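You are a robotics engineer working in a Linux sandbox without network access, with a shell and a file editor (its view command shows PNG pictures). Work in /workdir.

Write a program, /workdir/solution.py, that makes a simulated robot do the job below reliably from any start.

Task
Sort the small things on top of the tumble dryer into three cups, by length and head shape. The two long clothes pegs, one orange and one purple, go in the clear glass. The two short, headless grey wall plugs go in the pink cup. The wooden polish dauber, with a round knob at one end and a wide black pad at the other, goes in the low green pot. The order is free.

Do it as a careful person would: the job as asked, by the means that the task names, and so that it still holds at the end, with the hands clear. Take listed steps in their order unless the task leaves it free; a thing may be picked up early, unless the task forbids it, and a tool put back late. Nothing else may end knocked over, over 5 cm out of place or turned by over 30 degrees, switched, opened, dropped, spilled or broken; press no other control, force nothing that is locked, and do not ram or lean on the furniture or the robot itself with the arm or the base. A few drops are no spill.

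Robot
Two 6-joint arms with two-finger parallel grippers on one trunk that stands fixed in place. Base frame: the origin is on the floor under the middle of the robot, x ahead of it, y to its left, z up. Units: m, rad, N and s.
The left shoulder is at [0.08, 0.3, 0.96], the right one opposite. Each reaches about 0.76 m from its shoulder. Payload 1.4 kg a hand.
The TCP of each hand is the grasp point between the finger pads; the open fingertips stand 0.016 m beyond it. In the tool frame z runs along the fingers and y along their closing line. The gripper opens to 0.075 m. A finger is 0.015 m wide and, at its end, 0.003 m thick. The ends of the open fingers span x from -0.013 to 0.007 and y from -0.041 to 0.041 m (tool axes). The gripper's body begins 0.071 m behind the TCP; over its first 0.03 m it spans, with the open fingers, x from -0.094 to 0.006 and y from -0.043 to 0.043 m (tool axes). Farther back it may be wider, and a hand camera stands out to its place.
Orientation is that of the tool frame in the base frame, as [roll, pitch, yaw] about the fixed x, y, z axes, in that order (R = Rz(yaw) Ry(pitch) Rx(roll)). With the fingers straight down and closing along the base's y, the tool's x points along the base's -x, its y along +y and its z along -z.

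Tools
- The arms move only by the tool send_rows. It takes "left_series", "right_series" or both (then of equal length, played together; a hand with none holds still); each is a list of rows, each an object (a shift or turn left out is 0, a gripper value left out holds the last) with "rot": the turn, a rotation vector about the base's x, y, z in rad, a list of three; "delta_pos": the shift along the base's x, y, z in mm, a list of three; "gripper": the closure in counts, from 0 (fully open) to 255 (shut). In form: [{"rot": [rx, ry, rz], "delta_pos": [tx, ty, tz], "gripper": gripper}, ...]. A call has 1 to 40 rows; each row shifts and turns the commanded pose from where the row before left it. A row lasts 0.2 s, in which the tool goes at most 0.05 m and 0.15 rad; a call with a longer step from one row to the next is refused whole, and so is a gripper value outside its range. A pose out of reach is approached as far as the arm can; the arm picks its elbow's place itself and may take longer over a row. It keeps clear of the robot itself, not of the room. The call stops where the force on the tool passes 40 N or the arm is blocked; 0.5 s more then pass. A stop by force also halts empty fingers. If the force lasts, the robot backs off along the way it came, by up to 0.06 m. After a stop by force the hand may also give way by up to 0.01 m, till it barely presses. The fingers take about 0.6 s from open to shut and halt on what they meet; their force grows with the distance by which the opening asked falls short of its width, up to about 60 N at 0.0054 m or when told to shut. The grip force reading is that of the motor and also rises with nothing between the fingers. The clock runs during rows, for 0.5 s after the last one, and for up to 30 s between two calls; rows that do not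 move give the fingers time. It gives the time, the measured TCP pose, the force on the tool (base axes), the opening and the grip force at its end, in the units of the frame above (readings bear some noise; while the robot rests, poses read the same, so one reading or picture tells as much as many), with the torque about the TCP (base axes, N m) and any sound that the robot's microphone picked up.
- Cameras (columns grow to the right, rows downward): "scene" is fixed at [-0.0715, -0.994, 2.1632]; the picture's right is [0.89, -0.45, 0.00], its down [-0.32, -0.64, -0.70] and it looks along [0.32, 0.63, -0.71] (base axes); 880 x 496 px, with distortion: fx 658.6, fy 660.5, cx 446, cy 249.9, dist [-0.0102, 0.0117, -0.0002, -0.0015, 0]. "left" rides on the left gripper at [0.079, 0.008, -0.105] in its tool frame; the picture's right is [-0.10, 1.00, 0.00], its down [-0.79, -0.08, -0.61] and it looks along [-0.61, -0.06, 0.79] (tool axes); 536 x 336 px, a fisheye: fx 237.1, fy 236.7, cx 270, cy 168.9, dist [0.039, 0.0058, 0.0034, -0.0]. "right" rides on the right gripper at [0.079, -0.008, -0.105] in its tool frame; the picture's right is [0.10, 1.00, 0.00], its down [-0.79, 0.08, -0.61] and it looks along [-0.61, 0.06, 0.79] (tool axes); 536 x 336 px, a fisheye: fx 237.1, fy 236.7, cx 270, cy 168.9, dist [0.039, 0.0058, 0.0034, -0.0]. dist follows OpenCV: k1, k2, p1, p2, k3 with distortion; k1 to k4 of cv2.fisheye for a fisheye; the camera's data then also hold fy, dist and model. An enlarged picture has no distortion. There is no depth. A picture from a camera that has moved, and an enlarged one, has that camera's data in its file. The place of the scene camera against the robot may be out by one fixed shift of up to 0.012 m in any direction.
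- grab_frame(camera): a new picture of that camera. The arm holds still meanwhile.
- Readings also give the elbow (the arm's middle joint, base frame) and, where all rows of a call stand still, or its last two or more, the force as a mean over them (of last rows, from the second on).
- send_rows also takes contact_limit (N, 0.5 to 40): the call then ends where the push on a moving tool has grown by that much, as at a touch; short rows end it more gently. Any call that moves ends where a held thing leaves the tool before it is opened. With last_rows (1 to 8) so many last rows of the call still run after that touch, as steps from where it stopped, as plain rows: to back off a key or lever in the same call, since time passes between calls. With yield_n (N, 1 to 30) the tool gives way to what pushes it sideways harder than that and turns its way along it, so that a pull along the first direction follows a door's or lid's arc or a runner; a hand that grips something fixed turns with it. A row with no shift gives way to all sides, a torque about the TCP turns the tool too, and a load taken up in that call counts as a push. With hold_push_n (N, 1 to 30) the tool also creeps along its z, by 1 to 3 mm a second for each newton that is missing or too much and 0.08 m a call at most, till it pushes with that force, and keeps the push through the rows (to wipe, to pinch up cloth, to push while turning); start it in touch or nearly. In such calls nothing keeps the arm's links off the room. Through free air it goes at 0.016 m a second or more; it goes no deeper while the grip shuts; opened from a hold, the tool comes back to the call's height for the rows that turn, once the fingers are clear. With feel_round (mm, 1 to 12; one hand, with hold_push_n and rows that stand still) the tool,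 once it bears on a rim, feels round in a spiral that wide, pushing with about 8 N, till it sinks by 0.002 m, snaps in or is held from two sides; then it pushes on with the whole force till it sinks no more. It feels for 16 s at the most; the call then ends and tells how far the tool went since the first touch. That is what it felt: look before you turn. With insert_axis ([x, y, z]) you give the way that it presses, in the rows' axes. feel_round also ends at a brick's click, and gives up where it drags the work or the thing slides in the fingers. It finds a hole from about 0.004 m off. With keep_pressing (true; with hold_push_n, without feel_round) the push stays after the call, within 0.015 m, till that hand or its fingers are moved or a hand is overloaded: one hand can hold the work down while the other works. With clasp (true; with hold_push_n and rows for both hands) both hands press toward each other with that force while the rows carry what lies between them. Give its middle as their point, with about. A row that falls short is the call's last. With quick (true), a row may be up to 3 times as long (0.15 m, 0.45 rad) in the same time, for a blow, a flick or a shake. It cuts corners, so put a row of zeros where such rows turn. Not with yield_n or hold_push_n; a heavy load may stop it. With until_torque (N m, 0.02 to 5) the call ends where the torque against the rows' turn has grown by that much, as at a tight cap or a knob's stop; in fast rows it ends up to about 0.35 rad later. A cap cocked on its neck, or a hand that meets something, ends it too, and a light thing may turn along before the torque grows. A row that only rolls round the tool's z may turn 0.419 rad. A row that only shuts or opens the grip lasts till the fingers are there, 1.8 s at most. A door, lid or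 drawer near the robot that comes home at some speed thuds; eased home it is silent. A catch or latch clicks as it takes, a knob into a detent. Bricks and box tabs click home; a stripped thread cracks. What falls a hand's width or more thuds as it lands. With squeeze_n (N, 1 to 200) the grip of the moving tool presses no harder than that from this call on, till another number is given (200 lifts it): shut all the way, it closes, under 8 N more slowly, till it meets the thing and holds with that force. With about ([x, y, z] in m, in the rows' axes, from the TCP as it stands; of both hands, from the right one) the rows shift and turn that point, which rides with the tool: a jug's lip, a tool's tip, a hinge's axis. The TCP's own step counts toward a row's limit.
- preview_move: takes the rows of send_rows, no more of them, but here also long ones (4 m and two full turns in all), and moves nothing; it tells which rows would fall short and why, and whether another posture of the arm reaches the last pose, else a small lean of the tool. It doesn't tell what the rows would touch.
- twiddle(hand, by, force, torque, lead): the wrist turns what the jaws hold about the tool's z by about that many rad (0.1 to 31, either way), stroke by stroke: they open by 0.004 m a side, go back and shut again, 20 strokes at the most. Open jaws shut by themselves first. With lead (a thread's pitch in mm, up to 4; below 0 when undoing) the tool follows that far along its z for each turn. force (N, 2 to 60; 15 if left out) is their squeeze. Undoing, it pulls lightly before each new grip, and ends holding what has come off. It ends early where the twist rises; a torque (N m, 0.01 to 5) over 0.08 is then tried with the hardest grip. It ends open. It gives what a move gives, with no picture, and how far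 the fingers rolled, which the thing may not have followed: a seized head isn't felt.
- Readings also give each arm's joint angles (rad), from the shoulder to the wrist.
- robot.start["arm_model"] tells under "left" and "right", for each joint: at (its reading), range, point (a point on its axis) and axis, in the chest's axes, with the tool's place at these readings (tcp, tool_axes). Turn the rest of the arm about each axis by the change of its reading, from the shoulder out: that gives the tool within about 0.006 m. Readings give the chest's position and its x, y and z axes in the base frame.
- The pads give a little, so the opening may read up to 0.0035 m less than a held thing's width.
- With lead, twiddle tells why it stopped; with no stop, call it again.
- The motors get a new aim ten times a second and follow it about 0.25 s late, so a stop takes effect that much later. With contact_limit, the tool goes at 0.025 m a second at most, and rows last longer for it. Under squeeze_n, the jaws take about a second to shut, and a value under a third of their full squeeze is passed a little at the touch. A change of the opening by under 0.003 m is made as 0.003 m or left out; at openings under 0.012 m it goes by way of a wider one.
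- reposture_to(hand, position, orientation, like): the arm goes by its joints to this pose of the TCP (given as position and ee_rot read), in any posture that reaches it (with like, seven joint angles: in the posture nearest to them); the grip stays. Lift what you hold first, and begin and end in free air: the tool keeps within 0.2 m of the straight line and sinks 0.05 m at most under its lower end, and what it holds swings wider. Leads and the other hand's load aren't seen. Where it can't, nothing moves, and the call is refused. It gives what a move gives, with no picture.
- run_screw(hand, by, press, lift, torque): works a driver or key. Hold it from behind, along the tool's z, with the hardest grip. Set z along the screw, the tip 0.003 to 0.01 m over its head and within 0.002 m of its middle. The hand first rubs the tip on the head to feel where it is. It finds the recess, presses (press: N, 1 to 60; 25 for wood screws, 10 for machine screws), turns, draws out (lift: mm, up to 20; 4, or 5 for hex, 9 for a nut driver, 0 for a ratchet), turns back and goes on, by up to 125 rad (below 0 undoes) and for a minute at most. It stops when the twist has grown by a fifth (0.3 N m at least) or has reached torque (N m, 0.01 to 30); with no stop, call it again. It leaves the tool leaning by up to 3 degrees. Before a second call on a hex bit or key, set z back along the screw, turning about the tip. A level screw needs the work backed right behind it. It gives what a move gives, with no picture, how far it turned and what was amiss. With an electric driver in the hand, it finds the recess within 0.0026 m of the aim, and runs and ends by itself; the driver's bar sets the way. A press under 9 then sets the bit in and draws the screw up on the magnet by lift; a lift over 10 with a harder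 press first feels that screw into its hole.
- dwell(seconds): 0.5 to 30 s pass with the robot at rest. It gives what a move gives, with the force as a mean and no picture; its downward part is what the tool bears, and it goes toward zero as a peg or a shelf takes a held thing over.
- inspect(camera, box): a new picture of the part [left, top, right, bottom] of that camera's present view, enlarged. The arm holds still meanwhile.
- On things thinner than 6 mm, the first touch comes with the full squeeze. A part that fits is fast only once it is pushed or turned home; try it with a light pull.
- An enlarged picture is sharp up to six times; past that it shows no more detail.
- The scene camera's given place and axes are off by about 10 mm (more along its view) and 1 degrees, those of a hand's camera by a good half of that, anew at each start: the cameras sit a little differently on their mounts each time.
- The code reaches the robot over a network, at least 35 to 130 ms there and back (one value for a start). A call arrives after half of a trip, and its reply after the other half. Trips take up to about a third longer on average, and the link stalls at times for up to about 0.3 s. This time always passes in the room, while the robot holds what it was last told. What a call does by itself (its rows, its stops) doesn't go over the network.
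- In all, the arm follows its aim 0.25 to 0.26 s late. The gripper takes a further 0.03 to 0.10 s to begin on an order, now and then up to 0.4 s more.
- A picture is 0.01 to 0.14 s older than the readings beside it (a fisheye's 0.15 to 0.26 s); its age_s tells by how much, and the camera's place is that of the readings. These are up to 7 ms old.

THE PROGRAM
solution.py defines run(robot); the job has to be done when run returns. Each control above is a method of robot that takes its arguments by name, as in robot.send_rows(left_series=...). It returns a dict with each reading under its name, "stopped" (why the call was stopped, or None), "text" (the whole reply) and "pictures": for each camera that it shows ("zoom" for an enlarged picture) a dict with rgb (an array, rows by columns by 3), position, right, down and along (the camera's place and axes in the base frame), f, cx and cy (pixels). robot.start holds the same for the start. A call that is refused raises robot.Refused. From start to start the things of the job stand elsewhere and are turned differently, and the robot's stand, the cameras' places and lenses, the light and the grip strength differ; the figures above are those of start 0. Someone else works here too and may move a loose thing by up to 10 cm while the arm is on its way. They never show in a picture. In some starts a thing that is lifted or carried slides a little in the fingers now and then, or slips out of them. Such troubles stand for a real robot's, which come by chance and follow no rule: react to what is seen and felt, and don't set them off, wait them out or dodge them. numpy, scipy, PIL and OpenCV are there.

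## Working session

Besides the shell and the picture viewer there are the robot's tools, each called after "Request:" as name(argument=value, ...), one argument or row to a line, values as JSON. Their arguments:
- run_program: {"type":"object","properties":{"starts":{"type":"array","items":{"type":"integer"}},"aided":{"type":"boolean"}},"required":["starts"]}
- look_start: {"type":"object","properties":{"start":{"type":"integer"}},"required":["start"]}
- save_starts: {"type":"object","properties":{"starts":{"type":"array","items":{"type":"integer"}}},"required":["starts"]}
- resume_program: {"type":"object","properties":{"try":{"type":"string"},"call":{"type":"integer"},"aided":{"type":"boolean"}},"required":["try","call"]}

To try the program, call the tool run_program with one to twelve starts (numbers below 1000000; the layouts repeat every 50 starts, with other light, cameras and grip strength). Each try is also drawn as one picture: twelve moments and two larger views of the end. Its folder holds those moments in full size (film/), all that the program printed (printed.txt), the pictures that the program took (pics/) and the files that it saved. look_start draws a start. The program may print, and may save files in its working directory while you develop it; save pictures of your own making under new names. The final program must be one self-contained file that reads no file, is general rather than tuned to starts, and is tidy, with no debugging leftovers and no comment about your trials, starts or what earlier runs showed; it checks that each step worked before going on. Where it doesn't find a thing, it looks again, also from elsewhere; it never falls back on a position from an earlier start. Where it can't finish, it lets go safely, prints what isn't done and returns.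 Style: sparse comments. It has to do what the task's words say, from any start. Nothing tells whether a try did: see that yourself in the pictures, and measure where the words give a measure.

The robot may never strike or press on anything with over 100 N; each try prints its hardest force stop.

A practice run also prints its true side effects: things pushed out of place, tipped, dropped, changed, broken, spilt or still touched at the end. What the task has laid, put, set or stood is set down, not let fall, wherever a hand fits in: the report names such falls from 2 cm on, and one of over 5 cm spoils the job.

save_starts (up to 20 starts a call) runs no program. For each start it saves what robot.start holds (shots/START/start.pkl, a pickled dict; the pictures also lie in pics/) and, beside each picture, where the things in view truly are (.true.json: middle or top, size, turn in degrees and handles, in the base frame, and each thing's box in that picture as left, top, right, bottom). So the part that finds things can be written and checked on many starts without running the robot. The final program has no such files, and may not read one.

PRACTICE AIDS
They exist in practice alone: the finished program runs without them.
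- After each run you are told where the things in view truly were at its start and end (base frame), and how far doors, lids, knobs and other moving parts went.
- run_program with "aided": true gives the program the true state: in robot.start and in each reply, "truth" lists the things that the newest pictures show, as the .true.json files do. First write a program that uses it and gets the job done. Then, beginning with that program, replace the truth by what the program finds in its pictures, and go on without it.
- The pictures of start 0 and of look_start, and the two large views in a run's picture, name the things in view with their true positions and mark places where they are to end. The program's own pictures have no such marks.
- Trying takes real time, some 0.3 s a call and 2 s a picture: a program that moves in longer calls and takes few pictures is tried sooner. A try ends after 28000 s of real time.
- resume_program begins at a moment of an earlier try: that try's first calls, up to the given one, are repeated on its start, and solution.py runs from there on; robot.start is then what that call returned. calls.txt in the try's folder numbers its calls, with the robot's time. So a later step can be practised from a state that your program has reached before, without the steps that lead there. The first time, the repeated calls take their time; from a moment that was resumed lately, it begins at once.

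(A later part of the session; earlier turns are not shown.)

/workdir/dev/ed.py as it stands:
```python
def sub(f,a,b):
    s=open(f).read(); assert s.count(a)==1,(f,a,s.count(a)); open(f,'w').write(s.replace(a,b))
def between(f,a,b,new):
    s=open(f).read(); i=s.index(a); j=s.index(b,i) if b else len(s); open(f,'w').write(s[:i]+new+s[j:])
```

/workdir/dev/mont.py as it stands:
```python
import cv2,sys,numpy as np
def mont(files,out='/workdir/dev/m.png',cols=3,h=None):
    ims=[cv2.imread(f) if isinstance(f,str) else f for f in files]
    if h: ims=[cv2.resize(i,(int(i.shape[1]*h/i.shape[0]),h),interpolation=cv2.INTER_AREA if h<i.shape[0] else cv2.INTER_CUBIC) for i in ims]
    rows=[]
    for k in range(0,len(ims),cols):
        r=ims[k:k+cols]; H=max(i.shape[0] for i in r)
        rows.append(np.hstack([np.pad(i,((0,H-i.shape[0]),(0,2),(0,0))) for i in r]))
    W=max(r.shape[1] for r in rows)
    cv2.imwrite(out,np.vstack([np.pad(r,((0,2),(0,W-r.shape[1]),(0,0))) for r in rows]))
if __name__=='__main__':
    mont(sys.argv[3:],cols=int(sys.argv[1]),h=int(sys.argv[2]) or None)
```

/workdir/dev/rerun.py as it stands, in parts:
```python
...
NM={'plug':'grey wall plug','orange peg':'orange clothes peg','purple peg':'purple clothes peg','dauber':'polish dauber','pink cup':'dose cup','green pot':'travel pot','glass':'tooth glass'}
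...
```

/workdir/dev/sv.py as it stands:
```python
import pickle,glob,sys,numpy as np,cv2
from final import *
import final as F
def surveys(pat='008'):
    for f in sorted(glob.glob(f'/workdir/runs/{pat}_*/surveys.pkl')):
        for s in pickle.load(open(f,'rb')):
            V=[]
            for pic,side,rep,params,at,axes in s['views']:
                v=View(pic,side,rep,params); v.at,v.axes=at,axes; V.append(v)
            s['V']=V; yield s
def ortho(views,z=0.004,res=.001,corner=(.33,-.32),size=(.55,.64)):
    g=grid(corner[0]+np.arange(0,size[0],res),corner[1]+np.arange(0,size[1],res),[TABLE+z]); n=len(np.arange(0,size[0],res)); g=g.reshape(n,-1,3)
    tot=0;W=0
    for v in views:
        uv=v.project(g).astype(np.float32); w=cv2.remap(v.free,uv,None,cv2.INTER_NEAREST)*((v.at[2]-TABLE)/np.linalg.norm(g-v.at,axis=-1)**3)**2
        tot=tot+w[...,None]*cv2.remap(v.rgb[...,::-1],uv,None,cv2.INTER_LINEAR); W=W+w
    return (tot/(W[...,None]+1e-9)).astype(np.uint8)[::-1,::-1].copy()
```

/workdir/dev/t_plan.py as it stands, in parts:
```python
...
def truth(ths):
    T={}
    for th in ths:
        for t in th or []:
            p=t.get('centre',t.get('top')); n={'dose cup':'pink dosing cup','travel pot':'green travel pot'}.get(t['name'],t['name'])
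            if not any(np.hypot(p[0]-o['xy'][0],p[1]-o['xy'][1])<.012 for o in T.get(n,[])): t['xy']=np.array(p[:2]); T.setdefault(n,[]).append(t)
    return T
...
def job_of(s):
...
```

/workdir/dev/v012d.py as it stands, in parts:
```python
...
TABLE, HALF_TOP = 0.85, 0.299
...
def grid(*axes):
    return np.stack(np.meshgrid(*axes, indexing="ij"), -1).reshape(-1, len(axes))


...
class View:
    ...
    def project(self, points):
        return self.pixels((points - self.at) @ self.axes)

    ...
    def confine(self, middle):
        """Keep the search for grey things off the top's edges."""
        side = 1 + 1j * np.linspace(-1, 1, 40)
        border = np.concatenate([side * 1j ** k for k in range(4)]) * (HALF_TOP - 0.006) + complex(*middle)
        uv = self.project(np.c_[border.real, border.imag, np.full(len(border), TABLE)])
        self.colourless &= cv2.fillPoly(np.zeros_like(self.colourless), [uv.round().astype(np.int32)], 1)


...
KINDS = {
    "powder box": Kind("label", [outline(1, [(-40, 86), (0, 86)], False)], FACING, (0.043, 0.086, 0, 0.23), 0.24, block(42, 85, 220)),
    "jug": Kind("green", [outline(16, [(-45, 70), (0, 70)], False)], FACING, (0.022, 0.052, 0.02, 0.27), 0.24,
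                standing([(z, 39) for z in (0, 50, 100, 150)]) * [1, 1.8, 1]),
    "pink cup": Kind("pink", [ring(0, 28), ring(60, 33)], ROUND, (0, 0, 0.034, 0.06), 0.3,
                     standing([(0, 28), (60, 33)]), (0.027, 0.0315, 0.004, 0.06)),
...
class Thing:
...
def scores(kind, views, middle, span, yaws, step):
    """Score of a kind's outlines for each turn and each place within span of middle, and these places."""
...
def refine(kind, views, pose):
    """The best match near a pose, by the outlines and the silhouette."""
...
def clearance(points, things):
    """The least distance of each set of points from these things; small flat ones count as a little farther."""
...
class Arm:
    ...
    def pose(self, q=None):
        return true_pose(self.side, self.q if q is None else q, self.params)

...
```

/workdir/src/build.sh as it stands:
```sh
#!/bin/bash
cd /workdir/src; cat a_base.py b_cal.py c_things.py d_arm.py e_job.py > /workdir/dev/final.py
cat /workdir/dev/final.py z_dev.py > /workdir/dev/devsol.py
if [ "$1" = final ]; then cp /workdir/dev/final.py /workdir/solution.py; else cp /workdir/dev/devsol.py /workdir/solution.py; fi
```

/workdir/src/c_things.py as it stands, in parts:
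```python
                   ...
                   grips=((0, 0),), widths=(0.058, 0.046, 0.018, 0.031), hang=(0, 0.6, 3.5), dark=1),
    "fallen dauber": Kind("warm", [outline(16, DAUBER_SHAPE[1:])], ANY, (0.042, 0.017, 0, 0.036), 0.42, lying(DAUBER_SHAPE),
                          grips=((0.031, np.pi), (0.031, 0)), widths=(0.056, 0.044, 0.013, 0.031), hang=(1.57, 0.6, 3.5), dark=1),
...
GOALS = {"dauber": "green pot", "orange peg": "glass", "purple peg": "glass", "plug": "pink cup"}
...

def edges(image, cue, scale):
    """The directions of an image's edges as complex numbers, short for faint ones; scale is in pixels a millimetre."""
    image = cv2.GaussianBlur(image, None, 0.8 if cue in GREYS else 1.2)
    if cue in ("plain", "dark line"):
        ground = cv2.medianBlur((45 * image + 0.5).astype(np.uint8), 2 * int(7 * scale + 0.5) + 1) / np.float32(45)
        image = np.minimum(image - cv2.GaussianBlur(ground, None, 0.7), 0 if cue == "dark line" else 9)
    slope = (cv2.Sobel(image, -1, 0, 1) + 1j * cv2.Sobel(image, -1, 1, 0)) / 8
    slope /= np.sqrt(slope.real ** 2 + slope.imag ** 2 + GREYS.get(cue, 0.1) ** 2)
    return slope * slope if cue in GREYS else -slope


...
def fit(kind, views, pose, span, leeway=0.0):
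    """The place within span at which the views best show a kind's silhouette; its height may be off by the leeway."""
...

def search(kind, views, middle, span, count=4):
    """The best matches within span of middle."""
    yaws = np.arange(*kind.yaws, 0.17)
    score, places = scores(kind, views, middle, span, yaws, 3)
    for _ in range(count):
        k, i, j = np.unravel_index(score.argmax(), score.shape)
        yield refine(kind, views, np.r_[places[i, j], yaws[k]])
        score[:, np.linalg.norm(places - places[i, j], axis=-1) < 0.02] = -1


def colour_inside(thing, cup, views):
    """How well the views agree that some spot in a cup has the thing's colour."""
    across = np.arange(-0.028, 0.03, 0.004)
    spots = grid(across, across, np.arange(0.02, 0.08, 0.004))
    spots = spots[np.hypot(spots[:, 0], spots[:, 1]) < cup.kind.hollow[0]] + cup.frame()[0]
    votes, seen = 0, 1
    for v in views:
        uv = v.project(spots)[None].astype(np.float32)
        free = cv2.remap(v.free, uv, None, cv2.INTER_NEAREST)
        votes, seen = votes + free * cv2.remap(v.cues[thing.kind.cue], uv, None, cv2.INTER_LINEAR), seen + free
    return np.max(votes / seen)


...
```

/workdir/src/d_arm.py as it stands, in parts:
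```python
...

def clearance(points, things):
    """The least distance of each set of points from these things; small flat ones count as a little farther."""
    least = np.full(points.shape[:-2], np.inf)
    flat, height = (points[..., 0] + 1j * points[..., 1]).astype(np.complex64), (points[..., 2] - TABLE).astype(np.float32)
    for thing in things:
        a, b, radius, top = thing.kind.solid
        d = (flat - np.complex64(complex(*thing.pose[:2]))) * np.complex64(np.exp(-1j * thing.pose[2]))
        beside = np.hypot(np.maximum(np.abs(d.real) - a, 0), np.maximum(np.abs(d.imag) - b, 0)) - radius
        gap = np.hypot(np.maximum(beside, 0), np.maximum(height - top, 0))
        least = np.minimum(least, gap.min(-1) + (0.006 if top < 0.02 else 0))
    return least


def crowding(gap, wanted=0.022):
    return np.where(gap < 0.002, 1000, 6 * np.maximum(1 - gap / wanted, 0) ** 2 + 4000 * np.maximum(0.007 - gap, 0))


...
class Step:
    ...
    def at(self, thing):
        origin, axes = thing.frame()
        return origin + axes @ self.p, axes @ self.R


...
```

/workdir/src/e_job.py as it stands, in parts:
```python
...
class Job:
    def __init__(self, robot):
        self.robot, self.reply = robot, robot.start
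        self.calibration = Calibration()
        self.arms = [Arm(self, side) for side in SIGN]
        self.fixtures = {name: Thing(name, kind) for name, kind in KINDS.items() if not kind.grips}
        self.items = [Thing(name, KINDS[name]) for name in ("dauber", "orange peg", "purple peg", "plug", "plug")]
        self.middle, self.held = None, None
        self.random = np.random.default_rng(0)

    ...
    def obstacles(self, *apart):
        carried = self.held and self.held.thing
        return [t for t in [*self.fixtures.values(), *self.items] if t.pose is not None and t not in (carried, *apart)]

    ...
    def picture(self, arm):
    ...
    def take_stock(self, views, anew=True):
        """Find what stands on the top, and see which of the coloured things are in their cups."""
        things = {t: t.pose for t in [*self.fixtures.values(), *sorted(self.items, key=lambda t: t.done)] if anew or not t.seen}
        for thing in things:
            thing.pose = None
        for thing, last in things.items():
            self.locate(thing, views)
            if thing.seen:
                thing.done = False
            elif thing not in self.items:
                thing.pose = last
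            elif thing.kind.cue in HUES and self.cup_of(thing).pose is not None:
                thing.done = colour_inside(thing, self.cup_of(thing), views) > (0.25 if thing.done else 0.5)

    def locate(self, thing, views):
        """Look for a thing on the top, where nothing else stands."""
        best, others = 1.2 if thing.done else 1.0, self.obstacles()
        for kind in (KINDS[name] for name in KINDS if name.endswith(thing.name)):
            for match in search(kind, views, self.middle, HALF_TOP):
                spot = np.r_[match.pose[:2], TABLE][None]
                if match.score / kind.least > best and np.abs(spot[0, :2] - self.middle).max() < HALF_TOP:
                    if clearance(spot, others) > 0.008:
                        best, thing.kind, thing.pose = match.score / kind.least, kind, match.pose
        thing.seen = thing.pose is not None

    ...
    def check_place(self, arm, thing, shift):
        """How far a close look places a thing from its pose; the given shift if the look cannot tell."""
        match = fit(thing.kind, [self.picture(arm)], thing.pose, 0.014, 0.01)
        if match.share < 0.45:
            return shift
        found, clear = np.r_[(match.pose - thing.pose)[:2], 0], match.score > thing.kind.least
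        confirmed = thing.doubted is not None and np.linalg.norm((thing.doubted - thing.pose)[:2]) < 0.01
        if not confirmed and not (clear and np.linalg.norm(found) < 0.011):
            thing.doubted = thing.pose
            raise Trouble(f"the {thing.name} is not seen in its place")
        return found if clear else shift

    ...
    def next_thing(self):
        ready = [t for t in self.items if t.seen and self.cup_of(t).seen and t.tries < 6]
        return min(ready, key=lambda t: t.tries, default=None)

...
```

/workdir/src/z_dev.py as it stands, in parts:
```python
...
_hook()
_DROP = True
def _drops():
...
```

View /workdir/dev/m.png

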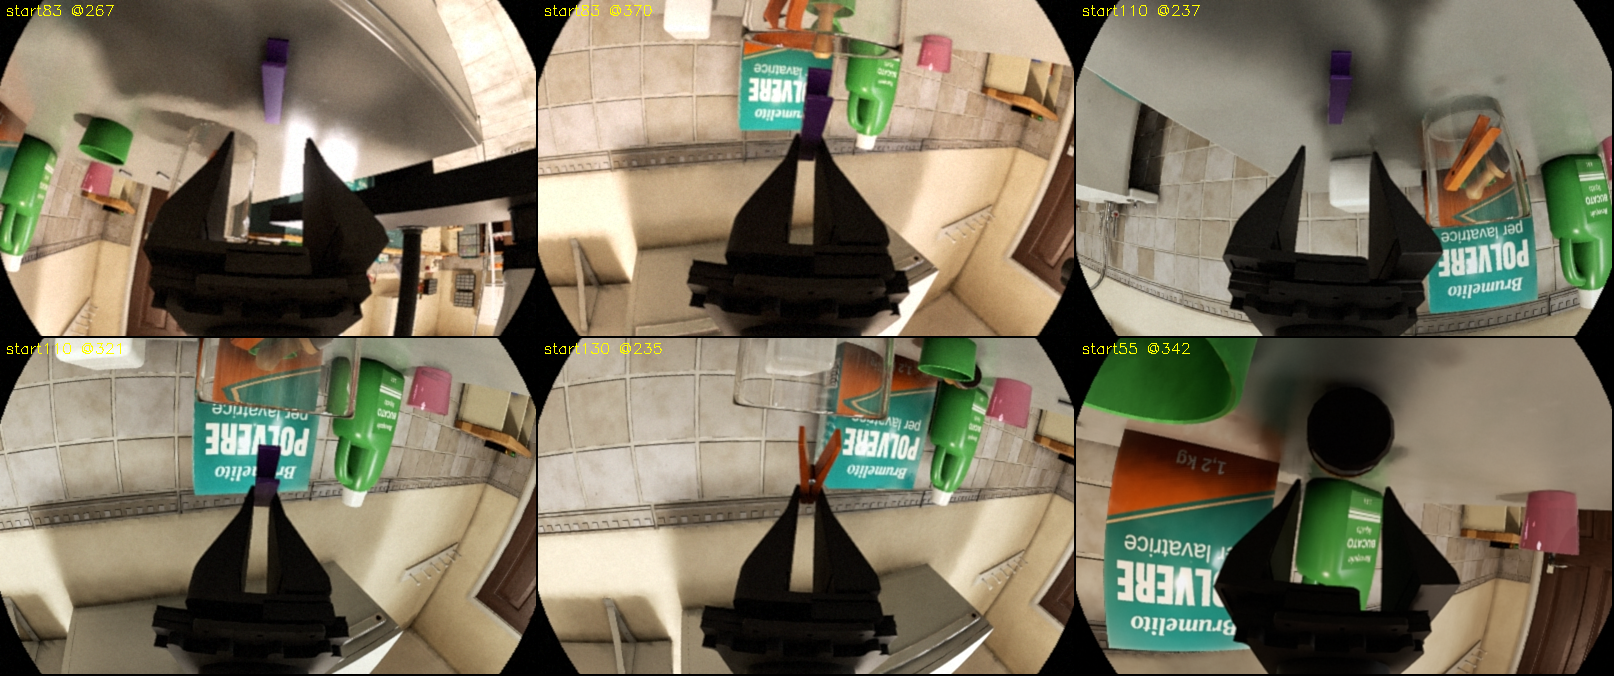

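```bash
cd /workdir/dev; export OMP_NUM_THREADS=1 OPENBLAS_NUM_THREADS=1; cat > t31.py <<'E'
from sv import *
np.set_printoptions(precision=1,suppress=True,linewidth=200)
def search2(kind, views, middle, others, count=3):
    yaws = np.arange(*kind.yaws, 0.17)
    score, places = scores(kind, views, middle, HALF_TOP, yaws, 3)
    score[:, clearance(np.insert(places, 2, TABLE, -1)[..., None, :], others) < 0.008] = -1
    for _ in range(count):
        k, i, j = np.unravel_index(score.argmax(), score.shape)
        yield refine(kind, views, np.r_[places[i, j], yaws[k]])
        score[:, np.linalg.norm(places - places[i, j], axis=-1) < 0.02] = -1
for s in surveys(sys.argv[1]):
    T=s['true'].get('polish dauber',[])
    for v in s['V']: v.confine(s['middle'])
    others=[Thing(n,KINDS[n],p) for n,p,d in s['found'] if p is not None and (not KINDS[n].grips or n=='orange peg')]
    k=KINDS['fallen dauber']; t=T[0] if T else np.zeros(3)
    pg=max(refine(KINDS['orange peg'],s['V'],np.r_[t[:2]+d*np.array([np.cos(y),np.sin(y)]),y]).score for y in np.arange(0,6.28,.35) for d in(-.008,.008)) if T else 0
    print(s['run'][9:],s['i'],'z',t[2],'peg on it %.2f'%pg,'|',' '.join('%s%.2f'%('*' if np.linalg.norm(m.pose[:2]-t[:2])<.02 else str((m.pose[:2]*1000).round()),m.score) for m in search2(k,s['V'],s['middle'],others) if clearance(np.r_[m.pose[:2],TABLE][None],others)>.008))
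E
time python t31.py 012
```

```text
110 26 z 0.892 peg on it 0.18 | [674.  63.]0.26 *0.23
110 63 z 0.884 peg on it 0.16 | [455.  37.]0.16
110 99 z 0.884 peg on it 0.15 | [815.  74.]0.21 *0.25
118 26 z 0.892 peg on it 0.16 | [619. -23.]0.26 [619. -75.]0.20
118 61 z 0.866 peg on it 0.31 | *0.32 [798.  36.]0.26
118 83 z 0.866 peg on it 0.26 | *0.30 [793.  15.]0.25
118 120 z 0.866 peg on it 0.30 | *0.31 [799.  36.]0.25 *0.29
130 26 z 0.892 peg on it 0.19 | *0.27 [473. -72.]0.16
130 62 z 0.866 peg on it 0.34 | *0.31 [857.  50.]0.30 *0.24
130 84 z 0.866 peg on it 0.31 | *0.26
130 121 z 0.866 peg on it 0.33 | *0.26 [857.  51.]0.26 [846.  52.]0.21
131 26 z 0.892 peg on it 0.21 | *0.33 [729. 119.]0.26
131 52 z 0.892 peg on it 0.21 | *0.34 [728. 120.]0.27
131 93 z 0.892 peg on it 0.20 | *0.33 [728. 121.]0.26
131 132 z 0.892 peg on it 0.20 | [725. 123.]0.31 *0.32
131 167 z 0.892 peg on it 0.20 | [725. 123.]0.32 *0.26
131 202 z 0.892 peg on it 0.20 | [725. 123.]0.31 *0.31
131 238 z 0.866 peg on it 0.30 | *0.25 *0.26
131 260 z 0.866 peg on it 0.22 | *0.26 [450. -82.]0.18
131 282 z 0.866 peg on it 0.24 | *0.30
2 26 z 0.892 peg on it 0.18 | [550. -99.]0.23 [ 533. -136.]0.20 [530. -86.]0.18
2 61 z 0.866 peg on it 0.34 | *0.45 *0.33 [ 679. -152.]0.18
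2 96 z 0.866 peg on it 0.35 | *0.46 [ 484. -174.]0.22
55 26 z 0.892 peg on it 0.16 | [481.  44.]0.17 [764. -21.]0.21 [456.  16.]0.17
55 61 z 0.866 peg on it 0.36 | *0.42 *0.22 *0.31
55 96 z 0.866 peg on it 0.37 | *0.41 *0.26 [634.  35.]0.16
55 118 z 0.866 peg on it 0.34 | *0.40 *0.24 [619.  26.]0.20
83 26 z 0.892 peg on it 0.18 | *0.22 [574.  63.]0.20
83 61 z 0.866 peg on it 0.38 | *0.51 *0.32 *0.30
83 96 z 0.866 peg on it 0.40 | *0.55 *0.36 *0.31
83 131 z 0.866 peg on it 0.40 | *0.54 *0.36 *0.30
83 166 z 0.866 peg on it 0.41 | *0.54 *0.36 *0.31
83 201 z 0.866 peg on it 0.41 | *0.55 *0.36 *0.31
83 240 z 0.866 peg on it 0.36 | *0.50 *0.35 *0.35
9 26 z 0.892 peg on it 0.15 | [351.  27.]0.26 [358.  49.]0.24 [361.  62.]0.22
9 48 z 0.892 peg on it 0.14 | [428.  25.]0.21 [362.  31.]0.16 [445.  44.]0.18
9 83 z 0.866 peg on it 0.34 | *0.54 *0.36 [435. 200.]0.21
9 118 z 0.866 peg on it 0.33 | *0.55 *0.37 [437. 200.]0.21
9 147 z 0.866 peg on it 0.32 | *0.56 *0.38 [440. 201.]0.21
9 182 z 0.866 peg on it 0.35 | *0.54 *0.36 [410. 165.]0.21
9 217 z 0.866 peg on it 0.35 | *0.49 *0.34 [437. 163.]0.20
9 239 z 0.866 peg on it 0.36 | *0.57 *0.35 [449. 199.]0.23
9 261 z 0.866 peg on it 0.36 | *0.58 *0.39 [439. 158.]0.20
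9 290 z 0.866 peg on it 0.33 | *0.50 *0.34 *0.32
real	1m44.479s
user	1m42.506s
sys	0m1.356s
```

```bash
cd /workdir/dev; export OMP_NUM_THREADS=1 OPENBLAS_NUM_THREADS=1; cat > e1.py <<'E'
from ed import *
sub('c_things.py','spots = grid(across, across, np.arange(0.02, 0.08, 0.004))','spots = grid(across, across, np.arange(cup.kind.hollow[3], 0.018, -0.004))')
sub('c_things.py','ANY, (0.042, 0.017, 0, 0.036), 0.42, lying','ANY, (0.042, 0.017, 0, 0.036), 0.35, lying')
E
cat ed.py; PYTHONPATH=/workdir/dev python e1.py; ../src/build.sh; cat > t32.py <<'E'
from sv import *
R={}
for pat in sys.argv[1:]:
  for s in surveys(pat):
    F={n:p for n,p,d in s['found']}
    for n,tn in (('dauber','polish dauber'),('orange peg','orange clothes peg'),('purple peg','purple clothes peg')):
        cup=GOALS[n]; T=s['true'].get(tn,[])
        if F[cup] is None or not T: continue
        ins=np.linalg.norm(T[0][:2]-F[cup][:2])<.03
        R.setdefault((n,bool(ins)),[]).append((round(float(colour_inside(Thing(n,KINDS[n]),Thing(cup,KINDS[cup],F[cup]),s['V'])),2),s['run'][1:3]+'_'+s['run'][9:]+'@%d'%s['i']))
for k,l in sorted(R.items()): print(k,len(l),sorted(l,reverse=not k[1])[:7])
E
ls ../runs/*/surveys.pkl | wc -l; python t32.py 008 011 012
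```

```text
def sub(f,a,b):
    s=open(f).read(); assert s.count(a)==1,(f,a,s.count(a)); open(f,'w').write(s.replace(a,b))
def between(f,a,b,new):
    s=open(f).read(); i=s.index(a); j=s.index(b,i) if b else len(s); open(f,'w').write(s[:i]+new+s[j:])
18
('dauber', False) 56 [(0.86, '12_110@99'), (0.86, '12_110@63'), (0.83, '12_110@26'), (0.83, '08_10@26'), (0.75, '12_130@84'), (0.75, '12_118@83'), (0.71, '08_15@26')]
('dauber', True) 19 [(0.83, '08_10@167'), (0.83, '08_21@127'), (0.83, '08_21@221'), (0.83, '08_21@269'), (0.83, '08_21@298'), (0.83, '08_30@171'), (0.83, '08_31@274')]
('orange peg', False) 55 [(0.43, '12_110@63'), (0.39, '08_1@26'), (0.37, '12_110@99'), (0.32, '12_131@260'), (0.26, '12_55@61'), (0.26, '12_55@26'), (0.25, '12_2@61')]
('orange peg', True) 24 [(0.49, '08_22@289'), (0.58, '08_15@229'), (0.6, '08_15@285'), (0.68, '08_22@138'), (0.68, '08_22@248'), (0.68, '08_4@196'), (0.69, '08_4@289')]
('purple peg', False) 60 [(0.2, '12_83@96'), (0.18, '12_83@166'), (0.18, '12_83@131'), (0.17, '12_83@26'), (0.17, '12_83@240'), (0.17, '12_83@201'), (0.15, '12_83@61')]
('purple peg', True) 19 [(0.74, '08_30@171'), (0.77, '08_15@285'), (0.78, '08_15@229'), (0.78, '08_31@274'), (0.8, '08_15@159'), (0.8, '08_4@289'), (0.81, '08_4@156')]Traceback (most recent call last):
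  File "/workdir/dev/e1.py", line 2, in <module>
    sub('c_things.py','spots = grid(across, across, np.arange(0.02, 0.08, 0.004))','spots = grid(across, across, np.arange(cup.kind.hollow[3], 0.018, -0.004))')
    ~~~^^^^^^^^^^^^^^^^^^^^^^^^^^^^^^^^^^^^^^^^^^^^^^^^^^^^^^^^^^^^^^^^^^^^^^^^^^^^^^^^^^^^^^^^^^^^^^^^^^^^^^^^^^^^^^^^^^^^^^^^^^^^^^^^^^^^^^^^^^^^^^^^^^^^^^^^^
  File "/workdir/dev/ed.py", line 2, in sub
    s=open(f).read(); assert s.count(a)==1,(f,a,s.count(a)); open(f,'w').write(s.replace(a,b))
      ~~~~^^^
FileNotFoundError: [Errno 2] No such file or directory: 'c_things.py'
```

```bash
cd /workdir/src; export OMP_NUM_THREADS=1 OPENBLAS_NUM_THREADS=1; PYTHONPATH=/workdir/dev python ../dev/e1.py; ./build.sh; cd ../dev; python t32.py 008 012
```

```text
('dauber', False) 56 [(0.86, '12_110@99'), (0.86, '12_110@63'), (0.29, '12_130@26'), (0.29, '08_31@61'), (0.29, '08_31@26'), (0.29, '08_31@166'), (0.29, '08_22@26')]
('dauber', True) 19 [(0.83, '08_10@167'), (0.83, '08_21@127'), (0.83, '08_21@221'), (0.83, '08_21@269'), (0.83, '08_21@298'), (0.83, '08_30@171'), (0.83, '08_31@274')]
('orange peg', False) 55 [(0.5, '12_110@99'), (0.5, '12_110@63'), (0.39, '08_1@26'), (0.38, '12_2@61'), (0.33, '12_2@96'), (0.32, '12_131@260'), (0.26, '12_55@61')]
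('orange peg', True) 24 [(0.57, '08_22@289'), (0.58, '08_15@229'), (0.6, '08_15@285'), (0.68, '08_22@248'), (0.68, '08_4@196'), (0.69, '08_4@289'), (0.7, '08_22@138')]
('purple peg', False) 60 [(0.21, '12_83@61'), (0.2, '12_83@96'), (0.2, '12_83@201'), (0.2, '12_83@166'), (0.2, '12_83@131'), (0.17, '12_9@261'), (0.17, '12_83@26')]
('purple peg', True) 19 [(0.74, '08_30@171'), (0.77, '08_15@285'), (0.78, '08_15@229'), (0.78, '08_31@274'), (0.8, '08_15@159'), (0.8, '08_4@289'), (0.81, '08_4@156')]
```

```bash
cd /workdir/src; export OMP_NUM_THREADS=1 OPENBLAS_NUM_THREADS=1; cat > ../dev/e2.py <<'E'
from ed import *
sub('c_things.py','''def search(kind, views, middle, span, count=4):
    """The best matches within span of middle."""
    yaws = np.arange(*kind.yaws, 0.17)
    score, places = scores(kind, views, middle, span, yaws, 3)
    for _ in range(count):
        k, i, j = np.unravel_index(score.argmax(), score.shape)
        yield refine(kind, views, np.r_[places[i, j], yaws[k]])
''','''def search(kind, views, middle, others):
    """The best matches on the top, where none of the others stands."""
    def vacant(places):
        return (clearance(np.insert(places, 2, TABLE, -1)[..., None, :], others) > 0.008) & (np.abs(places - middle).max(-1) < HALF_TOP)

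    yaws = np.arange(*kind.yaws, 0.17)
    score, places = scores(kind, views, middle, HALF_TOP, yaws, 3)
    score[:, ~vacant(places)] = -1
    for _ in range(4):
        k, i, j = np.unravel_index(score.argmax(), score.shape)
        match = refine(kind, views, np.r_[places[i, j], yaws[k]])
        if vacant(match.pose[:2]):
            yield match
''')
between('e_job.py','''        """Look for a thing on the top, where nothing else stands."""''','        thing.seen = thing.pose is not None','''        best, others = 1.2 if thing.done else 1.0, self.obstacles()
        for kind in (KINDS[name] for name in KINDS if name.endswith(thing.name)):
            for match in search(kind, views, self.middle, others):
                if match.score / kind.least > best:
                    best, thing.kind, thing.pose = match.score / kind.least, kind, match.pose
''')
sub('e_job.py','("dauber", "orange peg", "purple peg", "plug", "plug")','("orange peg", "dauber", "purple peg", "plug", "plug")')
sub('e_job.py','key=lambda t: t.tries, default=None','key=lambda t: (t.tries, t.name != "dauber"), default=None')
sub('e_job.py','(0.25 if thing.done else 0.5)','(0.35 if thing.done else 0.55)')
sub('e_job.py','''        match = fit(thing.kind, [self.picture(arm)], thing.pose, 0.014, 0.01)
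        if match.share < 0.45:
''','''        view = self.picture(arm)
        match = fit(thing.kind, [view], thing.pose, 0.014, 0.01)
        edge_on = thing.name == "glass" and view.at[2] < TABLE + thing.kind.solid[3] + 0.035
        if match.share < 0.45 or edge_on:
''')
# clearance belongs with the things now
s=open('d_arm.py').read(); i=s.index('def clearance'); j=s.index('def crowding'); blk=s[i:j]; open('d_arm.py','w').write(s[:i]+s[j:])
sub('c_things.py','def edges(image',blk+'def edges(image')
sub('z_dev.py','_DROP = True','_DROP = False')
E
PYTHONPATH=/workdir/dev python ../dev/e2.py; ./build.sh; cd ../dev; cat > t33.py <<'E'
"""Stock of recorded surveys with the present version against the truth."""
from sv import *
from rerun import NM
class R0: start={}
for pat in sys.argv[1:]:
  for s in surveys(pat):
    j=Job.__new__(Job); j.fixtures={n:Thing(n,k) for n,k in KINDS.items() if not k.grips}; j.items=[Thing(n,KINDS[n]) for n in("orange peg","dauber","purple peg","plug","plug")]; j.middle=s['middle']; j.held=None
    for v in s['V']: v.confine(s['middle'])
    j.take_stock(s['V']); out=[]
    cups=[c for n in('dose cup','travel pot','tooth glass') for c in s['true'].get(n,[])]
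    for t in [*j.fixtures.values(),*j.items]:
        if t.name not in NM:
            if t.pose is None: out.append(t.name+' none')
            continue
        T=s['true'].get(NM[t.name],[])
        if t.kind.grips: T=[p for p in T if not any(np.linalg.norm(p[:2]-c[:2])<.035 for c in cups) and p[2]>.8]
        if t.pose is None:
            if len(T)>sum(o.name==t.name and o.seen for o in j.items): out.append('%s MISSED %s%s'%(t.name,(T[0]*1000).round(),'*'*int(t.done)))
        elif min([np.linalg.norm(p[:2]-t.pose[:2]) for p in T]+[9])>.011: out.append('%s FALSE %s'%(t.name,(t.pose[:2]*1000).round()))
    print(s['run'],s['i'],*out,flush=True) if out else print('.',end='',flush=True)
E
time (python t33.py 008 > a.txt & python t33.py 012 > b.txt; wait); cat a.txt b.txt
```

```text
....................................012_start110 63 dauber MISSED [754.  15. 884.]*
012_start110 99 dauber MISSED [754.  15. 884.]*
.012_start118 61 dauber MISSED [741.  16. 866.]
012_start118 83 dauber MISSED [741.  16. 866.]
012_start118 120 dauber MISSED [741.  16. 866.]
.012_start130 62 dauber MISSED [815.  37. 866.]
012_start130 84 dauber MISSED [815.  37. 866.]
012_start130 121 dauber MISSED [815.  37. 866.]
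......012_start131 238 dauber MISSED [808. 115. 866.]
012_start131 260 dauber MISSED [808. 115. 866.]
012_start131 282 dauber MISSED [808. 115. 866.]
..............012_start9 26 orange peg MISSED [356.  38. 855.]
012_start9 48 orange peg FALSE [353.  50.]
........
real	4m6.237s
user	7m19.603s
sys	0m5.446s
```

```bash
cd /workdir/dev; export OMP_NUM_THREADS=1 OPENBLAS_NUM_THREADS=1; grep -v '   line\|   grip\|inside' ../runs/012_start9/log.txt | head -14 | cut -c1-330 | sed 's/powder box.*salt \[[^]]*\]//'; cat > t34.py <<'E'
from sv import *
from mont import mont
ims=[]
for s in surveys('012'):
    if s['run']=='012_start9' and s['i'] in (26,48):
        t=s['true']['orange clothes peg'][0]; print(t,s['middle'])
        k=KINDS['orange peg']
        for m in search(k,s['V'],s['middle'],[]): print((m.pose*[1000,1000,57.3]).round(),m.score,m.share)
        for v in s['V']:
            uv=v.project(t)
            if (uv>0).all() and (uv<[536,336]).all():
                a=cv2.getRectSubPix(v.rgb[...,::-1].copy(),(100,100),tuple(map(float,uv))); b=cv2.getRectSubPix((v.cues['warm']*255*(0.4+0.6*v.free)).astype(np.uint8),(100,100),tuple(map(float,uv)))
                ims.append(cv2.resize(np.vstack([a,np.dstack([b]*3)]),None,fx=1.5,fy=1.5))
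mont(ims,cols=10)
E
python t34.py
```

```text
STOCK @26  | dauber [423  53   0] | orange peg [352  50  78] | purple peg [ 373 -186  336] | plug [385 248  70] | plug [394 162 173]
CAL [650.   9.] [ 0.1 -0.1  0.2  1.5 -0.5 -2.8 -0.   1.5  1.3] [-0.1  0.1  0.   4.8  0.9  0.9  0.  -1.5  2.2]
STOCK @26  | dauber [423  52   0] | orange peg None | purple peg [ 373 -185  336] | plug [386 248  75] | plug [395 161 172]
STOCK @48  | dauber [423  52   0] | orange peg [353  50  76] | purple peg [ 373 -185  336] | plug [386 248  75] | plug [395 161 172]
PLAN @48 dauber left tilt 21 0 open 0.058 cost 1.4 rel 0.9 tilt 26 z 82 foot 4
   see @52 dauber score 0.74 share 0.99 shift [ 0.  -1.8] elbow 1.22
   see @54 dauber score 0.74 share 0.99 shift [ 0.  -1.8] elbow 1.36
TROUBLE test drop of the dauber
STOCK @83  | dauber [439 142  88] | orange peg [352  47  78] | purple peg [ 373 -185  336] | plug [387 247  70] | plug [397 161 173]
PLAN @83 orange peg right tilt 17 0.018 open 0.044 cost 2.5 rel 3.8 tilt 69 z 92 foot 42
   see @86 orange peg score 0.69 share 0.67 shift [-1.7 -7. ] elbow 0.78
   see @88 orange peg score 0.59 share 0.99 shift [ 0.  -1.8] elbow 1.15
TROUBLE test drop of the orange peg
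STOCK @118  | dauber [439 141  90] | orange peg [ 501 -103   27] | purple peg [ 374 -185  336] | plug [389 246  73] | plug [397 160 173]
[0.356 0.038 0.855] [0.65  0.009]
[770. -75.  19.] 0.27524690031022236 0.6858974358974359
[731.  33. 266.] 0.30233562171255957 0.6518105849582173
[0.356 0.038 0.855] [0.65  0.009]
[353.  50.  76.] 0.42780659167524265 0.5560640732265446
[732.  32. 100.] 0.33233461417121346 0.8930041152263375
```

View /workdir/dev/m.png

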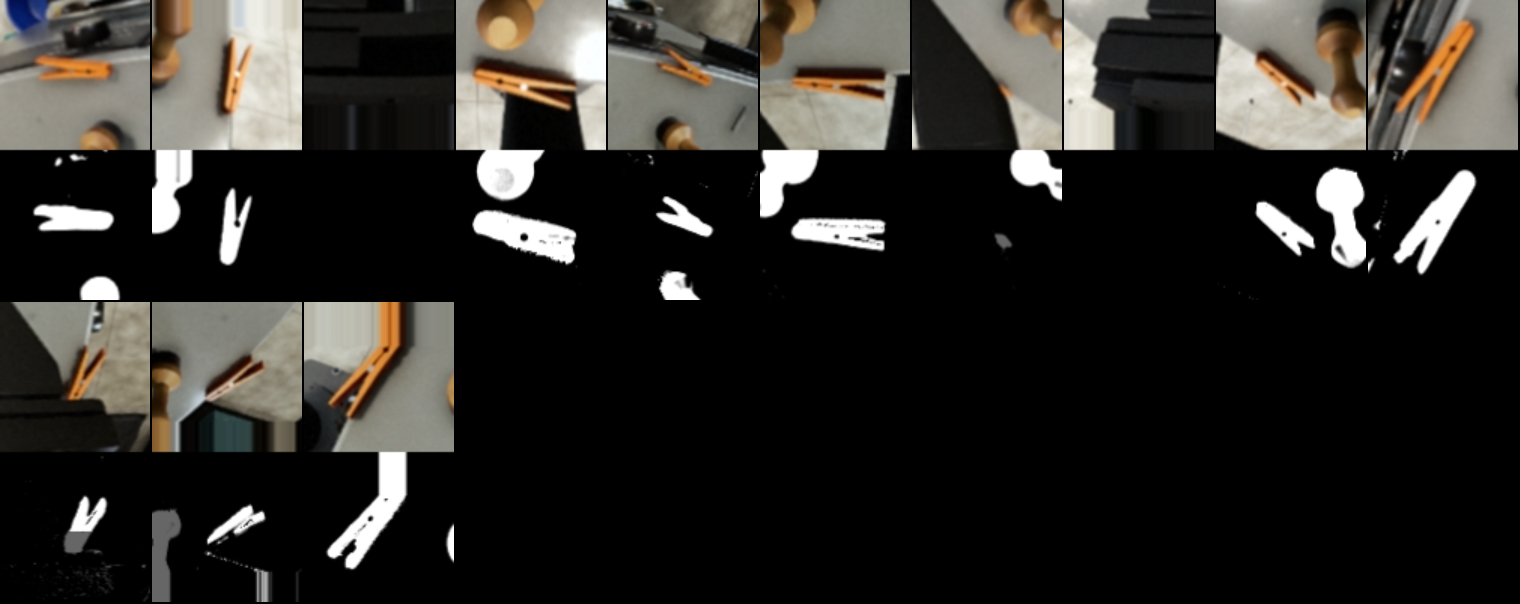

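```bash
cd /workdir/src; export OMP_NUM_THREADS=1 OPENBLAS_NUM_THREADS=1; cat > ../dev/e3.py <<'E'
from ed import *
sub('c_things.py','''        return (clearance(np.insert(places, 2, TABLE, -1)[..., None, :], others) > 0.008) & (np.abs(places - middle).max(-1) < HALF_TOP)

    yaws = np.arange(*kind.yaws, 0.17)
    score, places = scores(kind, views, middle, HALF_TOP, yaws, 3)
''','''        return clearance(np.insert(places, 2, TABLE, -1)[..., None, :], others) > 0.008

    yaws = np.arange(*kind.yaws, 0.17)
    score, places = scores(kind, views, middle, HALF_TOP + 0.01, yaws, 3)
''')
E
PYTHONPATH=/workdir/dev python ../dev/e3.py; ./build.sh; cd ../dev; python t34.py; cat t_plan.py | head -30; ls ../shots | tr '\n' ' '
```

```text
[0.356 0.038 0.855] [0.65  0.009]
[350.  40.  78.] 0.5805774150077442 0.7110187110187111
[351.  47.  78.] 0.4451777097271544 0.6832298136645962
[770. -75.  19.] 0.27524690031022236 0.6858974358974359
[731.  33. 266.] 0.30233562171255957 0.6518105849582173
[0.356 0.038 0.855] [0.65  0.009]
[351.  41.  78.] 0.5954196931447755 0.6180555555555556
[352.  47.  78.] 0.468998960847633 0.5606407322654462
[732.  32. 100.] 0.33233461417121346 0.8930041152263375
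[348.  31. 253.] 0.3046274037074471 0.6346604215456675
import sys,pickle,json,glob,time
from final import *
np.set_printoptions(precision=2,suppress=True,linewidth=200)
NAMES={'glass':'tooth glass','pink cup':'pink dosing cup','green pot':'green travel pot','dauber':'polish dauber','orange peg':'orange clothes peg','purple peg':'purple clothes peg','plug':'grey wall plug'}
def truth(ths):
    T={}
    for th in ths:
        for t in th or []:
            p=t.get('centre',t.get('top')); n={'dose cup':'pink dosing cup','travel pot':'green travel pot'}.get(t['name'],t['name'])
            if not any(np.hypot(p[0]-o['xy'][0],p[1]-o['xy'][1])<.012 for o in T.get(n,[])): t['xy']=np.array(p[:2]); T.setdefault(n,[]).append(t)
    return T
def tpose(name,t):
    a=np.radians(t['yaw'])
    if 'peg' in name: return np.r_[t['xy']+.0045*np.array([np.sin(a),-np.cos(a)]),a+np.pi]
    return np.r_[t['xy'],a+np.pi/2 if name=='plug' else 0]
class R0: pass
def job_of(s):
    r=R0(); r.start=pickle.load(open(f'/workdir/shots/{s}/start.pkl','rb'))
    T=truth([(lambda d: d if isinstance(d,list) else d.get('things',d.get('truth')))(json.load(open(f))) for f in glob.glob(f'/workdir/shots/{s}/**/*.true.json',recursive=True)])
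    j=Job(r); k=0
    for t in [*j.fixtures.values(),*j.items]:
        if t.name in NAMES and NAMES[t.name] in T:
            L=T[NAMES[t.name]]; i=k if t.name=='plug' else 0; k+=t.name=='plug'
            if i<len(L): t.pose=tpose(t.name,L[i])
    w=T['tumble dryer water tank'][0]['xy']; j.middle=np.array([w[0]-.068+.3,w[1]-.198+.01])
    return j
if __name__=='__main__':
  for s in range(int(sys.argv[1]),int(sys.argv[2])):
    if s==11: continue
    j=job_of(s); out=[]; t0=time.time()
0 1 10 12 13 14 15 16 17 18 19 2 20 21 22 23 24 25 26 27 28 29 3 30 31 32 33 34 35 36 37 38 39 4 5 6 7 8 9 
```

```bash
cd /workdir/dev; export OMP_NUM_THREADS=1 OPENBLAS_NUM_THREADS=1; python - <<'E'
from t_plan import *
L={}
for s in range(40):
    if s==11: continue
    j=job_of(s)
    for t in j.items:
        if t.pose is not None:
            d=t.pose[:2]-j.middle; L.setdefault(t.name,[]).append((int(1000*(HALF_TOP-np.abs(d).max())),s,'xy'[np.abs(d).argmax()],int(np.degrees(t.pose[2])%360)))
for n,l in L.items(): print(n,sorted(l)[:9])
E
```

```text
orange peg [(0, 9, 'x', 79), (18, 37, 'x', 283), (24, 14, 'x', 9), (26, 38, 'x', 332), (35, 0, 'x', 244), (37, 2, 'x', 347), (46, 34, 'x', 176), (48, 8, 'x', 181), (50, 5, 'x', 353)]
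dauber [(72, 9, 'x', 0), (93, 26, 'x', 0), (97, 0, 'x', 0), (123, 27, 'x', 0), (124, 24, 'x', 0), (129, 29, 'x', 0), (130, 5, 'x', 0), (131, 16, 'x', 0), (139, 19, 'x', 0)]
purple peg [(12, 28, 'y', 196), (21, 6, 'x', 133), (24, 9, 'x', 337), (26, 13, 'x', 93), (28, 25, 'x', 317), (29, 38, 'y', 58), (30, 33, 'y', 58), (31, 18, 'x', 208), (32, 16, 'x', 353)]
plug [(9, 24, 'x', 106), (10, 32, 'y', 324), (12, 14, 'x', 244), (16, 1, 'x', 267), (18, 26, 'x', 291), (19, 14, 'y', 83), (24, 21, 'x', 165), (24, 27, 'x', 53), (25, 12, 'x', 39)]
```

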